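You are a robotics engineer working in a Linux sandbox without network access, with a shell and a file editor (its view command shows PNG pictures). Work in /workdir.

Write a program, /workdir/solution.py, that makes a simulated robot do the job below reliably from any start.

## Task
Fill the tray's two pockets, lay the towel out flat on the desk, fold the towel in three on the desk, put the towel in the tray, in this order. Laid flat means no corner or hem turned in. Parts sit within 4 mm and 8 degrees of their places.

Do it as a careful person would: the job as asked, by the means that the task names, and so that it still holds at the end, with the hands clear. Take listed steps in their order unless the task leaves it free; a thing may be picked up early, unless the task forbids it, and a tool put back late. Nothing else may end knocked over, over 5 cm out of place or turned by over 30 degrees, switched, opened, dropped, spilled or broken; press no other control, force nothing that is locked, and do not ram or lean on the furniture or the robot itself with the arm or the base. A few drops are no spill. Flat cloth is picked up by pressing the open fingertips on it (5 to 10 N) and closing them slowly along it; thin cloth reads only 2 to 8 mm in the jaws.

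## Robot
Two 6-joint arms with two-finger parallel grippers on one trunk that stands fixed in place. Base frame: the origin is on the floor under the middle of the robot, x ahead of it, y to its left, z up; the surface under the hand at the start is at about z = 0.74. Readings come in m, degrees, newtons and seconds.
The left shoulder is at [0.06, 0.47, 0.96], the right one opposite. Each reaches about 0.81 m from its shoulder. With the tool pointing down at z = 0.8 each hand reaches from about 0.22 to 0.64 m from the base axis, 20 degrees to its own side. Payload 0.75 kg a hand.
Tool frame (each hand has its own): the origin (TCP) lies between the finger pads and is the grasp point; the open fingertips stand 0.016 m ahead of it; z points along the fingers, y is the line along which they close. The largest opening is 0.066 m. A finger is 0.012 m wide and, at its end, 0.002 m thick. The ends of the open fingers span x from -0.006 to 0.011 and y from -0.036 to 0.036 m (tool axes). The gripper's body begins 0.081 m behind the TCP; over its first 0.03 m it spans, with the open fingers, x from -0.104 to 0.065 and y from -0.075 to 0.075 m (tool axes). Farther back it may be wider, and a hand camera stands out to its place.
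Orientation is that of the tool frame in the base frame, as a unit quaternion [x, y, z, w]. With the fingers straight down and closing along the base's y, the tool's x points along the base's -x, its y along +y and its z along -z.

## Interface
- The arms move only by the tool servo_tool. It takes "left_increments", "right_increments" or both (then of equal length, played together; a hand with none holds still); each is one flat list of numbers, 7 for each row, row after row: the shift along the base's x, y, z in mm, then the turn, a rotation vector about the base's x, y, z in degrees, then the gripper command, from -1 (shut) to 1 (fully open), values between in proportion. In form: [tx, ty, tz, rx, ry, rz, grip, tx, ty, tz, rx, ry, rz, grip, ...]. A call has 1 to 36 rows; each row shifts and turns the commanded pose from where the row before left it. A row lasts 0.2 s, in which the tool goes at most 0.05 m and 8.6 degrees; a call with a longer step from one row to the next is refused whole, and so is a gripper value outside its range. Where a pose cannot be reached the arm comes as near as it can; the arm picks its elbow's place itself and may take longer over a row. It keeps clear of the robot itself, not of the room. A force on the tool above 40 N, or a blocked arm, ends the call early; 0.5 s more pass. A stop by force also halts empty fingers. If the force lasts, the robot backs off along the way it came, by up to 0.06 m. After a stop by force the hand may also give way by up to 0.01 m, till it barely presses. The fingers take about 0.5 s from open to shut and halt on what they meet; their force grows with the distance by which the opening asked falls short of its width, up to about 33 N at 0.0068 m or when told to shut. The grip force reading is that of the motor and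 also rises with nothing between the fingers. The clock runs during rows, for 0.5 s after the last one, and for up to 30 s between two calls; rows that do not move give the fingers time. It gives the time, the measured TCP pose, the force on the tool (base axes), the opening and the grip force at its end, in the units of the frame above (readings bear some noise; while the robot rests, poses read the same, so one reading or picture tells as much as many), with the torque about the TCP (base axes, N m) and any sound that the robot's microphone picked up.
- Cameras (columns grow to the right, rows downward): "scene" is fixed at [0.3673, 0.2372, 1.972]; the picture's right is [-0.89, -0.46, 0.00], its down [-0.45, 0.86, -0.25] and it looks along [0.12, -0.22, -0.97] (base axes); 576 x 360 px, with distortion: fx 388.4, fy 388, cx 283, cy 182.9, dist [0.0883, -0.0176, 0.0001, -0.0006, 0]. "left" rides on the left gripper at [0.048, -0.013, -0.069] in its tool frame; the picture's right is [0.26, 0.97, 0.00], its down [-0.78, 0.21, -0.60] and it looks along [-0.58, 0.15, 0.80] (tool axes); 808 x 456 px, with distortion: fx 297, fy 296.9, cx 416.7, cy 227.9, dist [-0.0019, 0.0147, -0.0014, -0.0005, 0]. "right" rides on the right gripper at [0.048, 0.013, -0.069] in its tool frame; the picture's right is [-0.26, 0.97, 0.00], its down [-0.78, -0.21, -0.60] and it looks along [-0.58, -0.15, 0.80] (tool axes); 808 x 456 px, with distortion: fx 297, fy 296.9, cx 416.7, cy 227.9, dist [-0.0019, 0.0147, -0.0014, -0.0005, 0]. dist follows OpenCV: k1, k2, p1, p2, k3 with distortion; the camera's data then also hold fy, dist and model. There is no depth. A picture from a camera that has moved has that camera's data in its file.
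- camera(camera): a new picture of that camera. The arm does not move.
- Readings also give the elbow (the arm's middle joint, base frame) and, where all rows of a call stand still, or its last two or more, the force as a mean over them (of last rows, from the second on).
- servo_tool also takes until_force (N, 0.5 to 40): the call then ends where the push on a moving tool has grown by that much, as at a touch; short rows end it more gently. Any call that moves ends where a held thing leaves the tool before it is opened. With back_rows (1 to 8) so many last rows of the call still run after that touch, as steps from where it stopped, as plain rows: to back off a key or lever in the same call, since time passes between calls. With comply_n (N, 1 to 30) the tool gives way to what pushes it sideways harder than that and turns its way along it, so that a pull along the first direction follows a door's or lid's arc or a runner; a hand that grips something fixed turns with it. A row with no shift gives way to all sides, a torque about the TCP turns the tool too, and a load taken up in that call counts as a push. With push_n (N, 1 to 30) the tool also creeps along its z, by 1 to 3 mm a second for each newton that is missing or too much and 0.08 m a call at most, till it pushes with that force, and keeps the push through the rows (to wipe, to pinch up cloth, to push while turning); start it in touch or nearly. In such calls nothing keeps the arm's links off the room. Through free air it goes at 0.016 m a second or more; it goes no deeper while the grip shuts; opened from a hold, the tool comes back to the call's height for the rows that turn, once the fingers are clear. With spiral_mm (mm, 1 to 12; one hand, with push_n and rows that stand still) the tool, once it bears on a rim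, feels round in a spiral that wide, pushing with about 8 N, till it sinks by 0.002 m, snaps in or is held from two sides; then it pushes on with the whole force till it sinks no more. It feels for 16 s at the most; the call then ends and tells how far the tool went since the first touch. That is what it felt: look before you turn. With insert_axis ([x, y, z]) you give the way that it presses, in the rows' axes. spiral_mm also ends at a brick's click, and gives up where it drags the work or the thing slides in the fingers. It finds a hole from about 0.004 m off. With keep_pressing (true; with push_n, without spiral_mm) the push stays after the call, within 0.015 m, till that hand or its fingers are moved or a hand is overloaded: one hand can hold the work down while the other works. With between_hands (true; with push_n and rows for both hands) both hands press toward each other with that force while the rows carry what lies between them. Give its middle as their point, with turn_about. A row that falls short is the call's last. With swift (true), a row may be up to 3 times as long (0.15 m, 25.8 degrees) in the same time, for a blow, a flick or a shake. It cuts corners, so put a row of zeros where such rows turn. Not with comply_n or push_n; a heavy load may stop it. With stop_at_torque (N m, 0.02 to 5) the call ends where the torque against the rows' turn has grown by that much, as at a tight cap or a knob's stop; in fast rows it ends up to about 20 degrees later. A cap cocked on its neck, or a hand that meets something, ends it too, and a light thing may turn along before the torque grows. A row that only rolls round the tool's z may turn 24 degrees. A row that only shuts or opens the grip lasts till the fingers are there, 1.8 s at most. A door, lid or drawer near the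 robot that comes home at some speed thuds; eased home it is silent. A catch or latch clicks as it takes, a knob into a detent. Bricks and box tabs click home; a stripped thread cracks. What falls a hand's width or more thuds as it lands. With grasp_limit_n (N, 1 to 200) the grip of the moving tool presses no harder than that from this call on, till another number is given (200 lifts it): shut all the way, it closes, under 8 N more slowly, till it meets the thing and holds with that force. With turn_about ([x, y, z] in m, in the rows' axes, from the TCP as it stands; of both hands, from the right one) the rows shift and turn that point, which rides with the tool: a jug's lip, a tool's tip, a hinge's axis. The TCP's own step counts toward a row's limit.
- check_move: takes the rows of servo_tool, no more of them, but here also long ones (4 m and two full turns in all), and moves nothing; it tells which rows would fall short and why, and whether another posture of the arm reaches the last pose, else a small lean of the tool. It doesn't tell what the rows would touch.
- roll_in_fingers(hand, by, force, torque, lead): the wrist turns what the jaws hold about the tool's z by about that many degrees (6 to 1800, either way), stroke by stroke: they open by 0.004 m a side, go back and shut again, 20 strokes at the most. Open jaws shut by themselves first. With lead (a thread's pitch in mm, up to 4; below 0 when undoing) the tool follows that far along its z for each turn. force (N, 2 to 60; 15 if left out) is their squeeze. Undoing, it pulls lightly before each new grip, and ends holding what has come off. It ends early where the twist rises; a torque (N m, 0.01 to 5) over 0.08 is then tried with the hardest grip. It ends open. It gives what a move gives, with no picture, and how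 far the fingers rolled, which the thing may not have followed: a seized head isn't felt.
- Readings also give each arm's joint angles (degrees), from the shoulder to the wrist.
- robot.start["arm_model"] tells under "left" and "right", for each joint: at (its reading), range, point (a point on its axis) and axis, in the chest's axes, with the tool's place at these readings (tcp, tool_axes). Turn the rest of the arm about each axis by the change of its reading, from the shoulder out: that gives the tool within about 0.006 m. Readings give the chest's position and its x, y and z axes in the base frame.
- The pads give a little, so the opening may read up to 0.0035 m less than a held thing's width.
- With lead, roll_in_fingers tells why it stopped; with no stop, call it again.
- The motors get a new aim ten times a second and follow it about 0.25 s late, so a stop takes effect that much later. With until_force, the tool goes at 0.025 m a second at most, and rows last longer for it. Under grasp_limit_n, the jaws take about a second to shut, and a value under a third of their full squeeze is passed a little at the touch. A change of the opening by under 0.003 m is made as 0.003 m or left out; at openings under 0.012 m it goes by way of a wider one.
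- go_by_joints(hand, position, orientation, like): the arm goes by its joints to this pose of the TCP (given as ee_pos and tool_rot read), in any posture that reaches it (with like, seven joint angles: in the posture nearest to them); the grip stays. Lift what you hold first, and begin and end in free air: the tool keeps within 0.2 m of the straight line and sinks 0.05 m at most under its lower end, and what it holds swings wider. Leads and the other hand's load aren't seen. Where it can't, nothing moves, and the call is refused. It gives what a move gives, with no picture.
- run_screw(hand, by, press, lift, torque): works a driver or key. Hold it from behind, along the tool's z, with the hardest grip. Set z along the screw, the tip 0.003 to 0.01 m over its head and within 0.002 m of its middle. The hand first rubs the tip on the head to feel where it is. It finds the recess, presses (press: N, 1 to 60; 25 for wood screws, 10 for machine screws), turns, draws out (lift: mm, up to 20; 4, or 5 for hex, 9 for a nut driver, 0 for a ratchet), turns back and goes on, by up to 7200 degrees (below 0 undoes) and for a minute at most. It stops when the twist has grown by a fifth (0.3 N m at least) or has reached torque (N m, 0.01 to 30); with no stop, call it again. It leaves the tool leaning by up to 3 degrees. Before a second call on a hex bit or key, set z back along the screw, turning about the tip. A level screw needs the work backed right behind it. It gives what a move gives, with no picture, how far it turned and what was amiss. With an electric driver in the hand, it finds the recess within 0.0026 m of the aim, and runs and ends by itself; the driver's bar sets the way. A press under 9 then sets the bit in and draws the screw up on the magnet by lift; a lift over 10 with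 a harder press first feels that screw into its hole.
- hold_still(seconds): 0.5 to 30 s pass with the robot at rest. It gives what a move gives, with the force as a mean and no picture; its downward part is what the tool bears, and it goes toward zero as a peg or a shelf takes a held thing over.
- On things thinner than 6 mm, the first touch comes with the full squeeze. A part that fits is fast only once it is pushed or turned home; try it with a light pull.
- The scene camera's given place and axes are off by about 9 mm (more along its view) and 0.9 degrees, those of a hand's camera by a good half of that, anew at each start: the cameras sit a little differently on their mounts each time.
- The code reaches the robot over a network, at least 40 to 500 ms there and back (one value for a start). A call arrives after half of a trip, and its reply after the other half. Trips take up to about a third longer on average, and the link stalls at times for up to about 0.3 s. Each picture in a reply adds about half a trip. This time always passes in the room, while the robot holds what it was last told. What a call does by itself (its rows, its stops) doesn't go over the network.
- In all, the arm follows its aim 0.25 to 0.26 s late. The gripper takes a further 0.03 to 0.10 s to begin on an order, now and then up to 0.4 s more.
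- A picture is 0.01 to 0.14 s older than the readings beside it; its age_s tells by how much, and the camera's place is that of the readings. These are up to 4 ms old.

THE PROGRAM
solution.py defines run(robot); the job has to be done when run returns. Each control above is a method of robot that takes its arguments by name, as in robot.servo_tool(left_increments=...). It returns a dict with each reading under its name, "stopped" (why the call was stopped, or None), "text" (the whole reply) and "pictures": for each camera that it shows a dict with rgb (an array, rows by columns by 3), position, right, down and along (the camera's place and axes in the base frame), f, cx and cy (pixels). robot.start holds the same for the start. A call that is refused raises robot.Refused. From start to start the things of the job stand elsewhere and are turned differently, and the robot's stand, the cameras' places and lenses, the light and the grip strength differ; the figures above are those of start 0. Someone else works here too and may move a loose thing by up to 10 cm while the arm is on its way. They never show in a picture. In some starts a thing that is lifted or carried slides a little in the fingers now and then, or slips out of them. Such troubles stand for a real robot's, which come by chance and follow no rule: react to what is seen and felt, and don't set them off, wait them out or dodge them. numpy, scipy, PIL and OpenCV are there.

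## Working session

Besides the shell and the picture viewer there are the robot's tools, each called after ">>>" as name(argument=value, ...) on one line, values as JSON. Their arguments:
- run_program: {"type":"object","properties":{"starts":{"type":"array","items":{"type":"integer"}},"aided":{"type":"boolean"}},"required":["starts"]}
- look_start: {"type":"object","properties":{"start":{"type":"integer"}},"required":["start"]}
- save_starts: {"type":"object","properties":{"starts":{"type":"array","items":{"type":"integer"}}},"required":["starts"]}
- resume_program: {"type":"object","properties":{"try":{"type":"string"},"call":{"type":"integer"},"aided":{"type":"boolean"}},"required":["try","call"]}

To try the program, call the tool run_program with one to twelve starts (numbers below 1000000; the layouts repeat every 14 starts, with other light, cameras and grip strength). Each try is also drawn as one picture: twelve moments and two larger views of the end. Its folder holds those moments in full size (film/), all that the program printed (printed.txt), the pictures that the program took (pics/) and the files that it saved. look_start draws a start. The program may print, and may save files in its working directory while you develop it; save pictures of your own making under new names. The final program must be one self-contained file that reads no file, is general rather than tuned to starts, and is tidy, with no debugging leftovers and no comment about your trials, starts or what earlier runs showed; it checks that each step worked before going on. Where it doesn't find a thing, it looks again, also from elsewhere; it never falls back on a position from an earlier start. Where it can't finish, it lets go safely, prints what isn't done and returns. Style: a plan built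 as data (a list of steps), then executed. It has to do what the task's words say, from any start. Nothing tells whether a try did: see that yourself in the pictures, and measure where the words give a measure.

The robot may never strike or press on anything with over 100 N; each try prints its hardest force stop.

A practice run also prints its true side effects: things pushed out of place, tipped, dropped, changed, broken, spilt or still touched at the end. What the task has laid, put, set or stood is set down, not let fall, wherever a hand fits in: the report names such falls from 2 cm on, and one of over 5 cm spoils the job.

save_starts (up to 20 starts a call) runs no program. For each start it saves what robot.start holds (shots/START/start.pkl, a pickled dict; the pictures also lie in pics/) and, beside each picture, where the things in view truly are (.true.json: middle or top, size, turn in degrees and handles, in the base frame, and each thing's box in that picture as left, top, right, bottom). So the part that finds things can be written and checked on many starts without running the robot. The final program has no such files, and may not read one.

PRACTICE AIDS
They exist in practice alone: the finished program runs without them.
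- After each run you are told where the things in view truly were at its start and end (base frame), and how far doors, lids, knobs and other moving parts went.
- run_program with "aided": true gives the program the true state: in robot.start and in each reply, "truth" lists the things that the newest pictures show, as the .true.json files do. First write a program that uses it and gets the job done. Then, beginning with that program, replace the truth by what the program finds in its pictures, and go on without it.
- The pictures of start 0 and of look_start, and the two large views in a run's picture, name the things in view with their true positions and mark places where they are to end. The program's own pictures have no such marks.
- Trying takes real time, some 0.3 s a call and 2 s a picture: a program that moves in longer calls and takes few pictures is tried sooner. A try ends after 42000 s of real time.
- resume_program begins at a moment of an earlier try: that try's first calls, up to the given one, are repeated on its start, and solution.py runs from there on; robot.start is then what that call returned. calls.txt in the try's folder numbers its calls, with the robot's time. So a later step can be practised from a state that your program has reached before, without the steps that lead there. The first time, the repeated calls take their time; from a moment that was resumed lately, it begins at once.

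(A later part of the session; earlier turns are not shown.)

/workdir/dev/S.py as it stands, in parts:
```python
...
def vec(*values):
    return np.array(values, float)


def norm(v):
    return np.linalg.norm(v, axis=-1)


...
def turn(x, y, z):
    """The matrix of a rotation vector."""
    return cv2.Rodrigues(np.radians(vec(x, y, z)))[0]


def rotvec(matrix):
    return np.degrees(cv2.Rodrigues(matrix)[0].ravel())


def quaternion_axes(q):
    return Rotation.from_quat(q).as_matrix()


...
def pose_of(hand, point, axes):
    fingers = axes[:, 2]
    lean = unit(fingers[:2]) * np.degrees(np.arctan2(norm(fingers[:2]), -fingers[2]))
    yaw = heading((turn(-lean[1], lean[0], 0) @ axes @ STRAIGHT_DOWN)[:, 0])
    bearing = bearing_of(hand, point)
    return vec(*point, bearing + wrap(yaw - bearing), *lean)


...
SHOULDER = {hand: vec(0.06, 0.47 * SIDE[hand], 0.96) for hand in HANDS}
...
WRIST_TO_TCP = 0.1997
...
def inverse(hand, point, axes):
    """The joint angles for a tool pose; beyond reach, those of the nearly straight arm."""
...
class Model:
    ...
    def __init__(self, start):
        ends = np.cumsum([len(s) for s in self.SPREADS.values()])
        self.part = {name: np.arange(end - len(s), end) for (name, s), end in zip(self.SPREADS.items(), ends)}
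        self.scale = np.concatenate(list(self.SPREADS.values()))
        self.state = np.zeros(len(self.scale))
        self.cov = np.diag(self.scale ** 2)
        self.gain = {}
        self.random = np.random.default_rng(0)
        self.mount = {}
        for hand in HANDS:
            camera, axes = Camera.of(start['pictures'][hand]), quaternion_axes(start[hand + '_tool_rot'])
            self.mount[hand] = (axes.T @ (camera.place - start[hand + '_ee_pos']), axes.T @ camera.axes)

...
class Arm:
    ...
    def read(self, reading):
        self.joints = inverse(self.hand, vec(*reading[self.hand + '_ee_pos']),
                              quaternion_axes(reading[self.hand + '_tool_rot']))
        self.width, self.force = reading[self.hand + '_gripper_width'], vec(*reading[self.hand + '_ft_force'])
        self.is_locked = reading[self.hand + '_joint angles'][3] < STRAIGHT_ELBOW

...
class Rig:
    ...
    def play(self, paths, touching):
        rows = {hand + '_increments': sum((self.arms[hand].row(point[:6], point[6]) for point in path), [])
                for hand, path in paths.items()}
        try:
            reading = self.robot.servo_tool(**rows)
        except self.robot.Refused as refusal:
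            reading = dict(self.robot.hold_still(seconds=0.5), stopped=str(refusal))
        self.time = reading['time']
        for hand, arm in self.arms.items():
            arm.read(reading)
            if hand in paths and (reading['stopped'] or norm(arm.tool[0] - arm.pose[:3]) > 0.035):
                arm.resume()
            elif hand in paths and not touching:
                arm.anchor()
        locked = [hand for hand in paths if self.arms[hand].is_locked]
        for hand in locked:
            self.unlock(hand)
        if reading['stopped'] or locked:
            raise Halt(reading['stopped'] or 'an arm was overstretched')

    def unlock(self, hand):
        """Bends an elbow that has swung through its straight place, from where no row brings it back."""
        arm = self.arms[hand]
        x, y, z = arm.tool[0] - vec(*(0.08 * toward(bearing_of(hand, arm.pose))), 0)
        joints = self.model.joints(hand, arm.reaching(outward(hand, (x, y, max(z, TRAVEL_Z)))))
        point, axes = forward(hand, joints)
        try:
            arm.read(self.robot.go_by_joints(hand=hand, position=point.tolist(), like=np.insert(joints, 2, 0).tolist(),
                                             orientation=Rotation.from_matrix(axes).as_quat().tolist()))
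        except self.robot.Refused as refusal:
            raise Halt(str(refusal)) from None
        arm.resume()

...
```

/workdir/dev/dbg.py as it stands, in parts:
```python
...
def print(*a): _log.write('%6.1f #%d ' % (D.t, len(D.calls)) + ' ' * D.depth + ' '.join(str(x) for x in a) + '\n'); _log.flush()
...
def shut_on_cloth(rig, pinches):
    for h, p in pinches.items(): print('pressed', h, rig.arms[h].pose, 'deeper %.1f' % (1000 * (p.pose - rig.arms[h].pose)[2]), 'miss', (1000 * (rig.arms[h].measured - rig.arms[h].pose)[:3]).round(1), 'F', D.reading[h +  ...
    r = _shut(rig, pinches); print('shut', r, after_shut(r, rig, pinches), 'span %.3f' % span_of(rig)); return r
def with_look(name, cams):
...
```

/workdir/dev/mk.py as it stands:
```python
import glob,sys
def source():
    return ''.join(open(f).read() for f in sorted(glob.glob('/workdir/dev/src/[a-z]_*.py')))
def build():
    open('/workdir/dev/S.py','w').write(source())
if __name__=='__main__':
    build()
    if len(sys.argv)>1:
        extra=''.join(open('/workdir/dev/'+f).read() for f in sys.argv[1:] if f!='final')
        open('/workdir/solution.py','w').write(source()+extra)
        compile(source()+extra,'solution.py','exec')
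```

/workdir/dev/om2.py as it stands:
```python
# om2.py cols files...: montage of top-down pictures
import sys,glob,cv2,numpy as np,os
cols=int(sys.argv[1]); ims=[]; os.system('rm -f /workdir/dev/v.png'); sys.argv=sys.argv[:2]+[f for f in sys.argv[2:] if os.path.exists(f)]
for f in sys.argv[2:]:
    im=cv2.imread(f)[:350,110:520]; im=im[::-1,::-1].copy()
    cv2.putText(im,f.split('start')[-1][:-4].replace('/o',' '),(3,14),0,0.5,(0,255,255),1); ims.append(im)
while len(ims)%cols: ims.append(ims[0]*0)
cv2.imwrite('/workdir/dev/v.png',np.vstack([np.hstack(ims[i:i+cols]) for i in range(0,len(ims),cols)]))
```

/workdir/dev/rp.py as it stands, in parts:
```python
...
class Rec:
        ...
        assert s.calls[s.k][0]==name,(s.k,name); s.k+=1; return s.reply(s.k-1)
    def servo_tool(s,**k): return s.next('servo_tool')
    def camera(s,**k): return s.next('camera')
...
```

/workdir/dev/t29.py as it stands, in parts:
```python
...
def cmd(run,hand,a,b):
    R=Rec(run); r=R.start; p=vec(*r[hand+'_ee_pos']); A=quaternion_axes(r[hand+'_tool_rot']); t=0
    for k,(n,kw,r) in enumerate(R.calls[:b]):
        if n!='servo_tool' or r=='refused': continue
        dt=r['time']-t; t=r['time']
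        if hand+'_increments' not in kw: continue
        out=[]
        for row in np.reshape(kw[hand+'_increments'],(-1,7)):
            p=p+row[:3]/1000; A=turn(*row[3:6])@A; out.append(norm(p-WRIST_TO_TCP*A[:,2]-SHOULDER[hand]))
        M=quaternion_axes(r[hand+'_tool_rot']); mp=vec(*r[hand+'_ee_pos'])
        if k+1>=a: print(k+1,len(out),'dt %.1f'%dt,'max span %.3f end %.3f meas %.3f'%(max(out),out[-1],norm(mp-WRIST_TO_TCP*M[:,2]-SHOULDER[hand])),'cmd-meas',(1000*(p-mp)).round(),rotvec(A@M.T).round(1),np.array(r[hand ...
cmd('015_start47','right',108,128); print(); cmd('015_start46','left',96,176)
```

```bash
cd /workdir; R=runs/019_start; python3 dev/om2.py 4 ${R}82/o230_take_neighbour.png ${R}84/o172_take_neighbour.png ${R}89/o138_take_neighbour.png ${R}94/o147_take_neighbour.png ${R}94/o235_take_neighbour.png ${R}97/o147_take_neighbour.png ${R}97/o218_take_neighbour.png ${R}97/o316_take_neighbour.png ${R}98/o146_take_neighbour.png ${R}98/o279_take_neighbour.png ${R}82/o286_take_neighbour.png ${R}84/o228_take_neighbour.png; for s in 81 82 83 84 85 87 88 89 93 94 97 98; do grep -E "held at|Could not take a neigh|> spread" ${R}$s/log.txt | sed -e "s/held at.*TOWEL//" | cut -c1-170 | sed "s/^/$s /"; done
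```

```text
81  239.4 #121   open 0.26 top 1.173 [[0.268, -0.261, 1.164], [0.217, -0.159, 0.939], [0.274, 0.168, 1.152], [0.256, 0.044, 0.931]]
81  262.8 #132 > spread 
82  490.7 #224   open 0.28 top 1.166 [[0.267, -0.157, 0.942], [0.27, -0.264, 1.166], [0.267, -0.052, 0.989], [0.268, 0.152, 1.154]]
82  501.2 #230 Could not take a neighbouring corner: the towel offers no hold where one is needed.
82  590.4 #280   open 0.24 top 1.183 [[0.294, 0.16, 1.113], [0.243, 0.022, 0.915], [0.274, -0.261, 1.162], [0.218, -0.136, 0.954]]
82  622.9 #291 > spread 
83  290.1 #143   open 0.25 top 1.174 [[0.302, 0.156, 1.157], [0.283, 0.037, 0.925], [0.311, -0.275, 1.159], [0.305, -0.167, 0.943]]
83  314.1 #154 > spread 
84  325.0 #166   open 0.25 top 1.182 [[0.295, -0.264, 1.175], [0.296, -0.161, 0.954], [0.319, 0.15, 1.148], [0.269, -0.062, 0.987]]
84  335.7 #172 Could not take a neighbouring corner: the towel offers no hold where one is needed.
84  420.9 #222   open 0.24 top 1.185 [[0.314, -0.252, 1.17], [0.292, -0.148, 0.96], [0.31, 0.128, 1.132], [0.261, -0.002, 0.995]]
84  443.7 #233 > spread 
85  214.3 #116   open 0.23 top 1.182 [[0.265, -0.285, 1.159], [0.275, -0.176, 0.969], [0.277, 0.149, 1.172], [0.271, -0.006, 0.945]]
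85  236.2 #127 > spread 
87  282.5 #151   open 0.21 top 1.167 [[0.267, 0.115, 1.139], [0.272, 0.004, 0.938], [0.291, -0.237, 1.127], [0.294, -0.117, 0.926]]
87  309.2 #162 > spread 
88  295.7 #168   open 0.28 top 1.173 [[0.27, -0.25, 1.167], [0.284, -0.14, 0.945], [0.279, 0.168, 1.165], [0.248, 0.025, 0.941]]
88  321.5 #179 > spread 
89  237.1 #132   open 0.26 top 1.173 [[0.272, 0.157, 1.162], [0.283, -0.019, 0.965], [0.276, -0.266, 1.169], [0.328, -0.166, 0.937]]
89  246.3 #138 Could not take a neighbouring corner: the towel offers no hold where one is needed.
89  487.6 #251   open 0.24 top 1.18 [[0.256, -0.293, 1.173], [0.241, -0.204, 0.983], [0.263, 0.153, 1.17], [0.273, 0.019, 0.937]]
89  509.2 #262 > spread 
93  270.7 #140   open 0.28 top 1.178 [[0.282, 0.161, 1.166], [0.272, 0.01, 0.946], [0.278, -0.295, 1.16], [0.257, -0.181, 0.952]]
93  299.5 #151 > spread 
94  257.7 #141   open 0.28 top 1.172 [[0.315, 0.043, 1.068], [0.368, 0.116, 1.048], [0.278, -0.257, 1.166], [0.254, -0.225, 0.926]]
94  267.1 #147 Could not take a neighbouring corner: the towel offers no hold where one is needed.
94  424.9 #229   open 0.24 top 1.171 [[0.275, 0.11, 1.164], [0.329, 0.061, 0.914], [0.284, -0.253, 1.163], [0.304, -0.117, 0.949]]
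94  434.2 #235 Could not take a neighbouring corner: the towel offers no hold where one is needed.
94  537.6 #285   open 0.25 top 1.182 [[0.256, -0.194, 0.968], [0.26, -0.269, 1.147], [0.309, -0.01, 0.947], [0.273, 0.146, 1.146]]
94  558.8 #296 > spread 
97  308.4 #141   open 0.26 top 1.173 [[0.307, 0.162, 1.169], [0.297, 0.056, 0.937], [0.308, -0.266, 1.167], [0.329, -0.154, 0.938]]
97  320.4 #147 Could not take a neighbouring corner: the towel offers no hold where one is needed.
97  479.7 #212   open 0.29 top 1.178 [[0.316, -0.29, 1.162], [0.278, -0.174, 0.972], [0.302, 0.166, 1.168], [0.318, 0.038, 0.967]]
97  491.4 #218 Could not take a neighbouring corner: the towel offers no hold where one is needed.
97  698.5 #310   open 0.3 top 1.188 [[0.31, -0.218, 1.149], [0.28, -0.233, 1.133], [0.302, 0.128, 1.138], [0.277, 0.101, 0.961]]
97  710.1 #316 Could not take a neighbouring corner: the towel offers no hold where one is needed.
98  295.9 #140   open 0.26 top 1.171 [[0.307, 0.166, 1.154], [0.283, 0.052, 0.927], [0.31, -0.266, 1.136], [0.316, -0.173, 0.953]]
98  306.7 #146 Could not take a neighbouring corner: the towel offers no hold where one is needed.
98  607.3 #273   open 0.24 top 1.184 [[0.35, -0.152, 0.914], [0.298, -0.263, 1.154], [0.263, -0.074, 1.019], [0.303, 0.145, 1.148]]
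98  618.7 #279 Could not take a neighbouring corner: the towel offers no hold where one is needed.
```

View /workdir/dev/v.png

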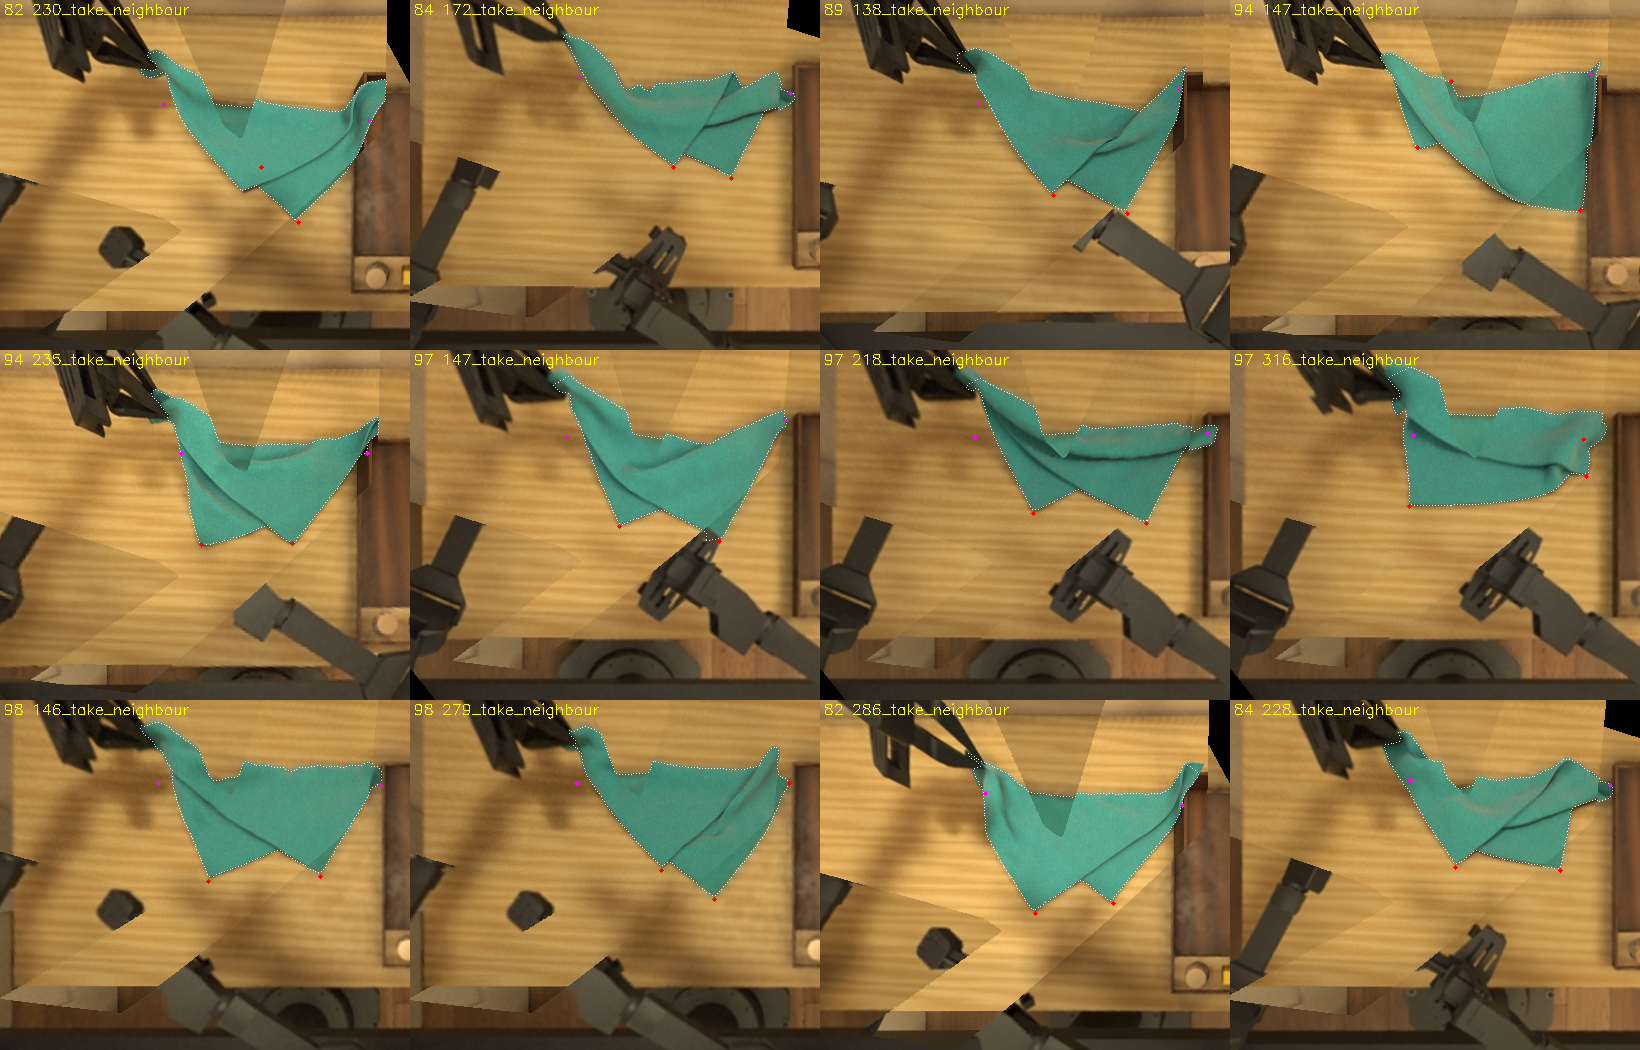

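```bash
cd /workdir/dev; cat > cmd.py_ <<'E'
E
rm cmd.py_; cat > t42.py <<'E'
from rp import *
run,hand=sys.argv[1:3]; lo,hi=map(int,sys.argv[3:5]); detail=[int(a) for a in sys.argv[5:]]
R=Rec(run); p,A=vec(*R.start[hand+'_ee_pos']),quaternion_axes(R.start[hand+'_tool_rot'])
span=lambda p,A: norm(p-WRIST_TO_TCP*A[:,2]-SHOULDER[hand])
for k,(name,kw,r) in enumerate(R.calls,1):
    if name=='camera' or r=='refused': continue
    rows=np.array(kw.get(hand+'_increments',[])).reshape(-1,7)
    for i,row in enumerate(rows,1):
        p=p+row[:3]/1000; A=turn(*row[3:6])@A
        if k in detail: print('     row',i,pose_of(hand,p,A),'span %.3f'%span(p,A),inverse(hand,p,A).round())
    mp,mA=vec(*r[hand+'_ee_pos']),quaternion_axes(r[hand+'_tool_rot'])
    if lo<=k<=hi and (len(rows) or name!='servo_tool'): print(k,name[:5],len(rows),'meas',pose_of(hand,mp,mA),'span %.3f cmd %.3f'%(span(mp,mA),span(p,A)),'cmd-meas',(1000*(p-mp)).round(),rotvec(A@mA.T).round(1),r[hand+'_joint angles'],r['stopped'])
    if r['stopped'] or name=='go_by_joints': p,A=mp,mA
E
python3 t42.py 019_start82 left 96 152 148
```

```text
96 servo 15 meas [  0.445   0.461   1.047 -92.03   -1.517  -7.838] span 0.484 cmd 0.480 cmd-meas [ 1. -0.  1.] [ 0.8 -2.   0.1] [-2.7, 6.1, 0.0, 85.2, 7.7, 90.5, -94.7] None
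101 servo 32 meas [  0.585   0.142   0.834 120.739   9.295  -6.871] span 0.583 cmd 0.579 cmd-meas [-1. -4.  1.] [-1.8 -0.8 -0.6] [31.6, 56.2, 0.0, 42.9, 1.2, 69.3, 151.9] None
103 servo 8 meas [  0.57    0.171   0.759 123.639   1.866  -1.13 ] span 0.583 cmd 0.579 cmd-meas [ 1. -1. -0.] [-1.6 -1.   0. ] [30.4, 63.3, 0.0, 42.7, 0.1, 71.8, 153.9] None
104 servo 2 meas [  0.57    0.171   0.759 123.639   1.765  -1.076] span 0.583 cmd 0.579 cmd-meas [ 1. -2. -3.] [-1.7 -1.2 -0. ] [30.3, 63.4, 0.0, 42.6, 0.1, 71.8, 153.9] None
105 servo 12 meas [  0.569   0.172   0.789 123.538   0.955  -0.643] span 0.586 cmd 0.581 cmd-meas [ 6. -4. 24.] [-2.8 -3.1  0.4] [30.4, 61.5, 0.0, 40.4, 0.2, 76.9, 153.9] None
106 servo 36 meas [   0.495    0.087    1.078 -123.225   17.154  -11.152] span 0.594 cmd 0.589 cmd-meas [-7. -0. 18.] [-1.2 -3.2 -0.5] [42.5, 36.9, 0.0, 33.5, -3.3, 89.4, -81.3] None
107 servo 17 meas [   0.261   -0.124    1.281 -152.992   24.658  -67.527] span 0.581 cmd 0.576 cmd-meas [-5.  5. 11.] [-2.6 -0.8  1. ] [71.9, 21.3, 0.0, 44.1, -2.7, 42.7, -80.5] None
111 servo 7 meas [   0.264   -0.121    1.28  -152.099   24.645  -67.711] span 0.578 cmd 0.571 cmd-meas [-5. 13. 19.] [-2.9 -1.   1.4] [71.4, 20.3, 0.0, 46.0, -2.1, 41.7, -80.2] None
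112 servo 20 meas [   0.662    0.243    0.8   -152.325   21.858   -9.594] span 0.564 cmd 0.560 cmd-meas [7. 0. 5.] [-0.6 -3.1  0. ] [20.2, 55.2, 0.0, 54.3, 2.0, 46.7, -133.3] None
113 servo 1 meas [   0.675    0.228    0.791 -152.781   22.819   -8.376] span 0.579 cmd 0.575 cmd-meas [ 4. -2.  6.] [-0.3 -3.1  0.3] [21.6, 60.6, 0.0, 45.3, -0.8, 49.7, -130.8] None
114 servo 4 meas [   0.637    0.246    0.858 -152.297   23.054   -7.636] span 0.543 cmd 0.531 cmd-meas [-4. -1. 16.] [-0.6 -3.3  0.1] [21.6, 44.2, 0.0, 64.0, -1.9, 47.6, -129.7] None
115 servo 3 meas [   0.626    0.25     0.899 -152.098   22.544   -7.477] span 0.541 cmd 0.535 cmd-meas [ 2. -5. 23.] [-1.1 -4.2 -0.4] [21.7, 39.2, 0.0, 64.8, -1.8, 52.1, -129.6] None
117 servo 15 meas [  0.449   0.456   1.065 -92.597   0.689  -5.368] span 0.492 cmd 0.487 cmd-meas [-2.  3.  7.] [ 1.  -2.7  0.6] [-0.6, 5.3, 0.0, 82.6, 5.3, 91.5, -93.1] None
122 servo 24 meas [  0.363  -0.083   0.836  63.505  -3.58  -19.83 ] span 0.582 cmd 0.579 cmd-meas [-2. -3. -4.] [-1.8  0.3 -0.6] [56.9, 56.5, 0.0, 43.5, 15.1, 65.7, 115.9] None
124 servo 8 meas [  0.385  -0.057   0.761  62.146  -5.098 -15.155] span 0.586 cmd 0.585 cmd-meas [-3. -1. -7.] [-1.2  1.  -0.6] [54.2, 64.8, 0.0, 40.8, 14.4, 65.6, 111.3] None
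125 servo 2 meas [  0.386  -0.058   0.76   61.987  -5.037 -15.494] span 0.586 cmd 0.585 cmd-meas [ -3.  -0. -10.] [-0.9  1.1 -0.5] [54.2, 64.9, 0.0, 40.8, 14.4, 65.2, 111.1] None
126 servo 12 meas [  0.386  -0.051   0.782  62.602  -6.308 -13.521] span 0.588 cmd 0.585 cmd-meas [-1. -9. 23.] [-3.5 -0.8 -0.4] [53.8, 63.6, 0.0, 39.0, 13.9, 70.7, 112.6] None
127 servo 36 meas [   0.26    -0.133    1.29  -109.005   22.711  -64.55 ] span 0.605 cmd 0.602 cmd-meas [-5.  5.  6.] [-0.8 -0.3  1. ] [72.0, 33.4, 0.0, 18.2, -1.6, 60.1, -37.1] None
128 servo 2 meas [   0.263   -0.122    1.277 -107.19    24.451  -66.739] span 0.580 cmd 0.575 cmd-meas [-3. 14. 18.] [-2.2 -0.7  1.4] [71.5, 21.2, 0.0, 44.5, -2.3, 43.3, -35.2] None
132 servo 7 meas [   0.262   -0.117    1.284 -106.629   24.676  -68.019] span 0.577 cmd 0.572 cmd-meas [-5. 13. 16.] [-1.8 -1.3  1.3] [71.5, 19.3, 0.0, 46.9, -2.1, 41.5, -34.6] None
133 servo 20 meas [   0.663    0.246    0.796 -107.876   21.706   -9.611] span 0.564 cmd 0.563 cmd-meas [ 8. -3.  7.] [ 0.3 -2.9  0.3] [19.9, 55.5, 0.0, 54.4, 2.1, 46.5, -89.1] None
134 servo 1 meas [   0.675    0.229    0.791 -107.574   23.248   -7.892] span 0.578 cmd 0.578 cmd-meas [ 6. -6.  7.] [ 0.2 -2.5  0.3] [21.8, 60.0, 0.0, 46.5, -1.7, 48.9, -84.9] None
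135 servo 4 meas [   0.637    0.244    0.858 -107.385   22.738   -7.936] span 0.544 cmd 0.537 cmd-meas [-1. -1. 18.] [ 0.1 -3.   0.5] [21.8, 44.5, 0.0, 63.5, -1.5, 47.9, -85.0] None
136 servo 3 meas [   0.627    0.249    0.899 -107.385   22.88    -7.545] span 0.541 cmd 0.540 cmd-meas [ 3. -4. 25.] [-0.4 -3.6  0.3] [21.7, 39.4, 0.0, 64.6, -1.8, 52.0, -84.9] None
138 servo 15 meas [  0.451   0.293   1.063 -92.192   1.653  -6.845] span 0.512 cmd 0.508 cmd-meas [-5.  1.  7.] [ 0.3 -1.7  0.5] [21.6, 10.8, 0.0, 75.7, 5.7, 89.4, -70.4] None
143 servo 27 meas [  0.408  -0.11    0.832  79.304   0.445 -34.077] span 0.583 cmd 0.578 cmd-meas [-4. -2.  1.] [-2.2 -0.  -0.5] [53.5, 59.5, 0.0, 42.7, 24.6, 51.7, 121.8] None
145 servo 8 meas [  0.414  -0.08    0.76   83.668  -0.329 -26.677] span 0.582 cmd 0.581 cmd-meas [ 1. -1. -2.] [-1.6  0.2 -0.1] [52.4, 64.8, 0.0, 43.7, 20.7, 51.8, 126.0] None
146 servo 2 meas [  0.414  -0.081   0.759  83.58   -0.205 -27.018] span 0.582 cmd 0.581 cmd-meas [ 1. -1. -5.] [-1.3  0.4 -0.1] [52.4, 64.9, 0.0, 43.7, 20.9, 51.5, 125.8] None
147 servo 12 meas [  0.416  -0.073   0.783  84.437  -1.135 -25.047] span 0.582 cmd 0.580 cmd-meas [  1. -11.  26.] [-3.8 -1.3 -0.3] [51.9, 62.4, 0.0, 43.5, 19.5, 56.1, 127.9] None
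     row 1 [  0.409  -0.093   0.831  75.406   0.181 -29.712] span 0.582 [ 53.  58.  44.  21.  55. 120.]
     row 2 [  0.406  -0.092   0.839  68.258   0.335 -29.798] span 0.579 [ 53.  57.  45.  21.  55. 113.]
     row 3 [  0.404  -0.092   0.85   61.126   0.738 -30.193] span 0.578 [ 53.  55.  46.  21.  55. 106.]
     row 4 [  0.402  -0.092   0.861  53.998   1.153 -30.54 ] span 0.577 [54. 54. 47. 20. 55. 99.]
     row 5 [  0.401  -0.093   0.872  46.876   1.586 -30.841] span 0.576 [54. 53. 48. 20. 55. 93.]
     row 6 [  0.399  -0.093   0.883  39.761   2.044 -31.097] span 0.575 [54. 51. 48. 20. 55. 86.]
     row 7 [  0.397  -0.094   0.894  32.657   2.533 -31.312] span 0.575 [54. 50. 48. 19. 56. 80.]
     row 8 [  0.396  -0.094   0.905  25.565   3.057 -31.49 ] span 0.575 [55. 49. 48. 18. 56. 74.]
     row 9 [  0.394  -0.094   0.916  18.488   3.621 -31.635] span 0.575 [55. 48. 48. 18. 57. 67.]
     row 10 [  0.393  -0.095   0.927  11.428   4.23  -31.751] span 0.575 [55. 47. 48. 17. 57. 61.]
     row 11 [  0.391  -0.095   0.938   4.386   4.887 -31.845] span 0.576 [56. 46. 47. 16. 58. 55.]
     row 12 [  0.389  -0.095   0.949  -2.637   5.594 -31.92 ] span 0.577 [56. 45. 47. 15. 59. 49.]
     row 13 [  0.388  -0.096   0.96   -9.639   6.354 -31.984] span 0.578 [56. 45. 46. 14. 59. 43.]
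     row 14 [  0.386  -0.096   0.971 -16.62    7.165 -32.038] span 0.579 [57. 44. 46. 13. 60. 37.]
     row 15 [  0.384  -0.096   0.981 -23.582   8.019 -32.077] span 0.580 [57. 43. 45. 12. 61. 31.]
     row 16 [  0.383  -0.097   0.993 -30.532   8.987 -32.222] span 0.582 [58. 43. 44. 10. 62. 25.]
     row 17 [  0.382  -0.099   1.008 -37.49   10.222 -32.743] span 0.584 [58. 42. 42.  9. 63. 19.]
     row 18 [  0.38   -0.099   1.019 -44.383  11.242 -32.831] span 0.586 [58. 42. 41.  8. 64. 13.]
     row 19 [  0.379  -0.099   1.03  -51.258  12.308 -32.939] span 0.587 [59. 41. 40.  7. 65.  7.]
     row 20 [  0.377  -0.1     1.041 -58.115  13.419 -33.072] span 0.589 [59. 41. 38.  5. 65.  1.]
     row 21 [  0.375  -0.1     1.052 -64.958  14.568 -33.234] span 0.591 [60. 41. 37.  4. 66. -6.]
     row 22 [  0.374  -0.1     1.063 -71.788  15.752 -33.429] span 0.592 [ 60.  40.  36.   3.  67. -12.]
     row 23 [  0.372  -0.1     1.074 -78.607  16.967 -33.66 ] span 0.594 [ 61.  40.  34.   2.  68. -18.]
     row 24 [  0.37   -0.101   1.085 -85.419  18.205 -33.93 ] span 0.596 [ 61.  40.  32.   0.  69. -24.]
     row 25 [  0.369  -0.101   1.096 -92.225  19.462 -34.242] span 0.598 [ 62.  40.  30.  -1.  70. -30.]
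     row 26 [  0.367  -0.101   1.107 -99.03   20.732 -34.598] span 0.599 [ 62.  40.  28.  -2.  71. -37.]
     row 27 [   0.365   -0.101    1.118 -105.836   22.009  -34.998] span 0.601 [ 63.  41.  26.  -4.  72. -43.]
     row 28 [   0.363   -0.101    1.129 -112.646   23.285  -35.443] span 0.603 [ 63.  41.  23.  -5.  74. -50.]
     row 29 [   0.35    -0.104    1.16  -112.263   24.453  -40.673] span 0.599 [ 64.  36.  28.  -4.  68. -48.]
     row 30 [   0.338   -0.107    1.196 -112.202   26.043  -46.371] span 0.598 [ 65.  33.  29.  -4.  64. -47.]
     row 31 [   0.326   -0.109    1.237 -112.134   28.01   -52.6  ] span 0.600 [ 67.  32.  27.  -5.  62. -46.]
     row 32 [   0.314   -0.112    1.274 -112.052   29.627  -58.292] span 0.603 [ 68.  32.  23.  -5.  60. -45.]
     row 33 [   0.301   -0.114    1.31  -111.947   31.248  -63.983] span 0.607 [ 69.  30.  22.  -6.  56. -43.]
     row 34 [   0.279   -0.12     1.304 -112.048   28.209  -63.968] span 0.605 [ 71.  30.  22.  -5.  58. -41.]
     row 35 [   0.256   -0.126    1.304 -112.117   25.432  -64.572] span 0.605 [ 73.  30.  22.  -5.  58. -39.]
     row 36 [   0.256   -0.126    1.304 -112.117   25.432  -64.572] span 0.605 [ 73.  30.  22.  -5.  58. -39.]
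148 servo 36 meas [   0.312   -0.115    1.282 -112.962   28.629  -60.363] span 0.606 cmd 0.605 cmd-meas [-56. -11.  22.] [-4.1  3.  -2.1] [67.5, 35.8, 0.0, 14.3, -3.1, 63.2, -45.8] None
149 servo 3 meas [   0.264   -0.124    1.276 -111.718   24.844  -67.18 ] span 0.579 cmd 0.581 cmd-meas [-60.  -5.  32.] [-4.8  2.7 -2.7] [71.7, 21.1, 0.0, 45.2, -2.9, 42.2, -39.3] None
```

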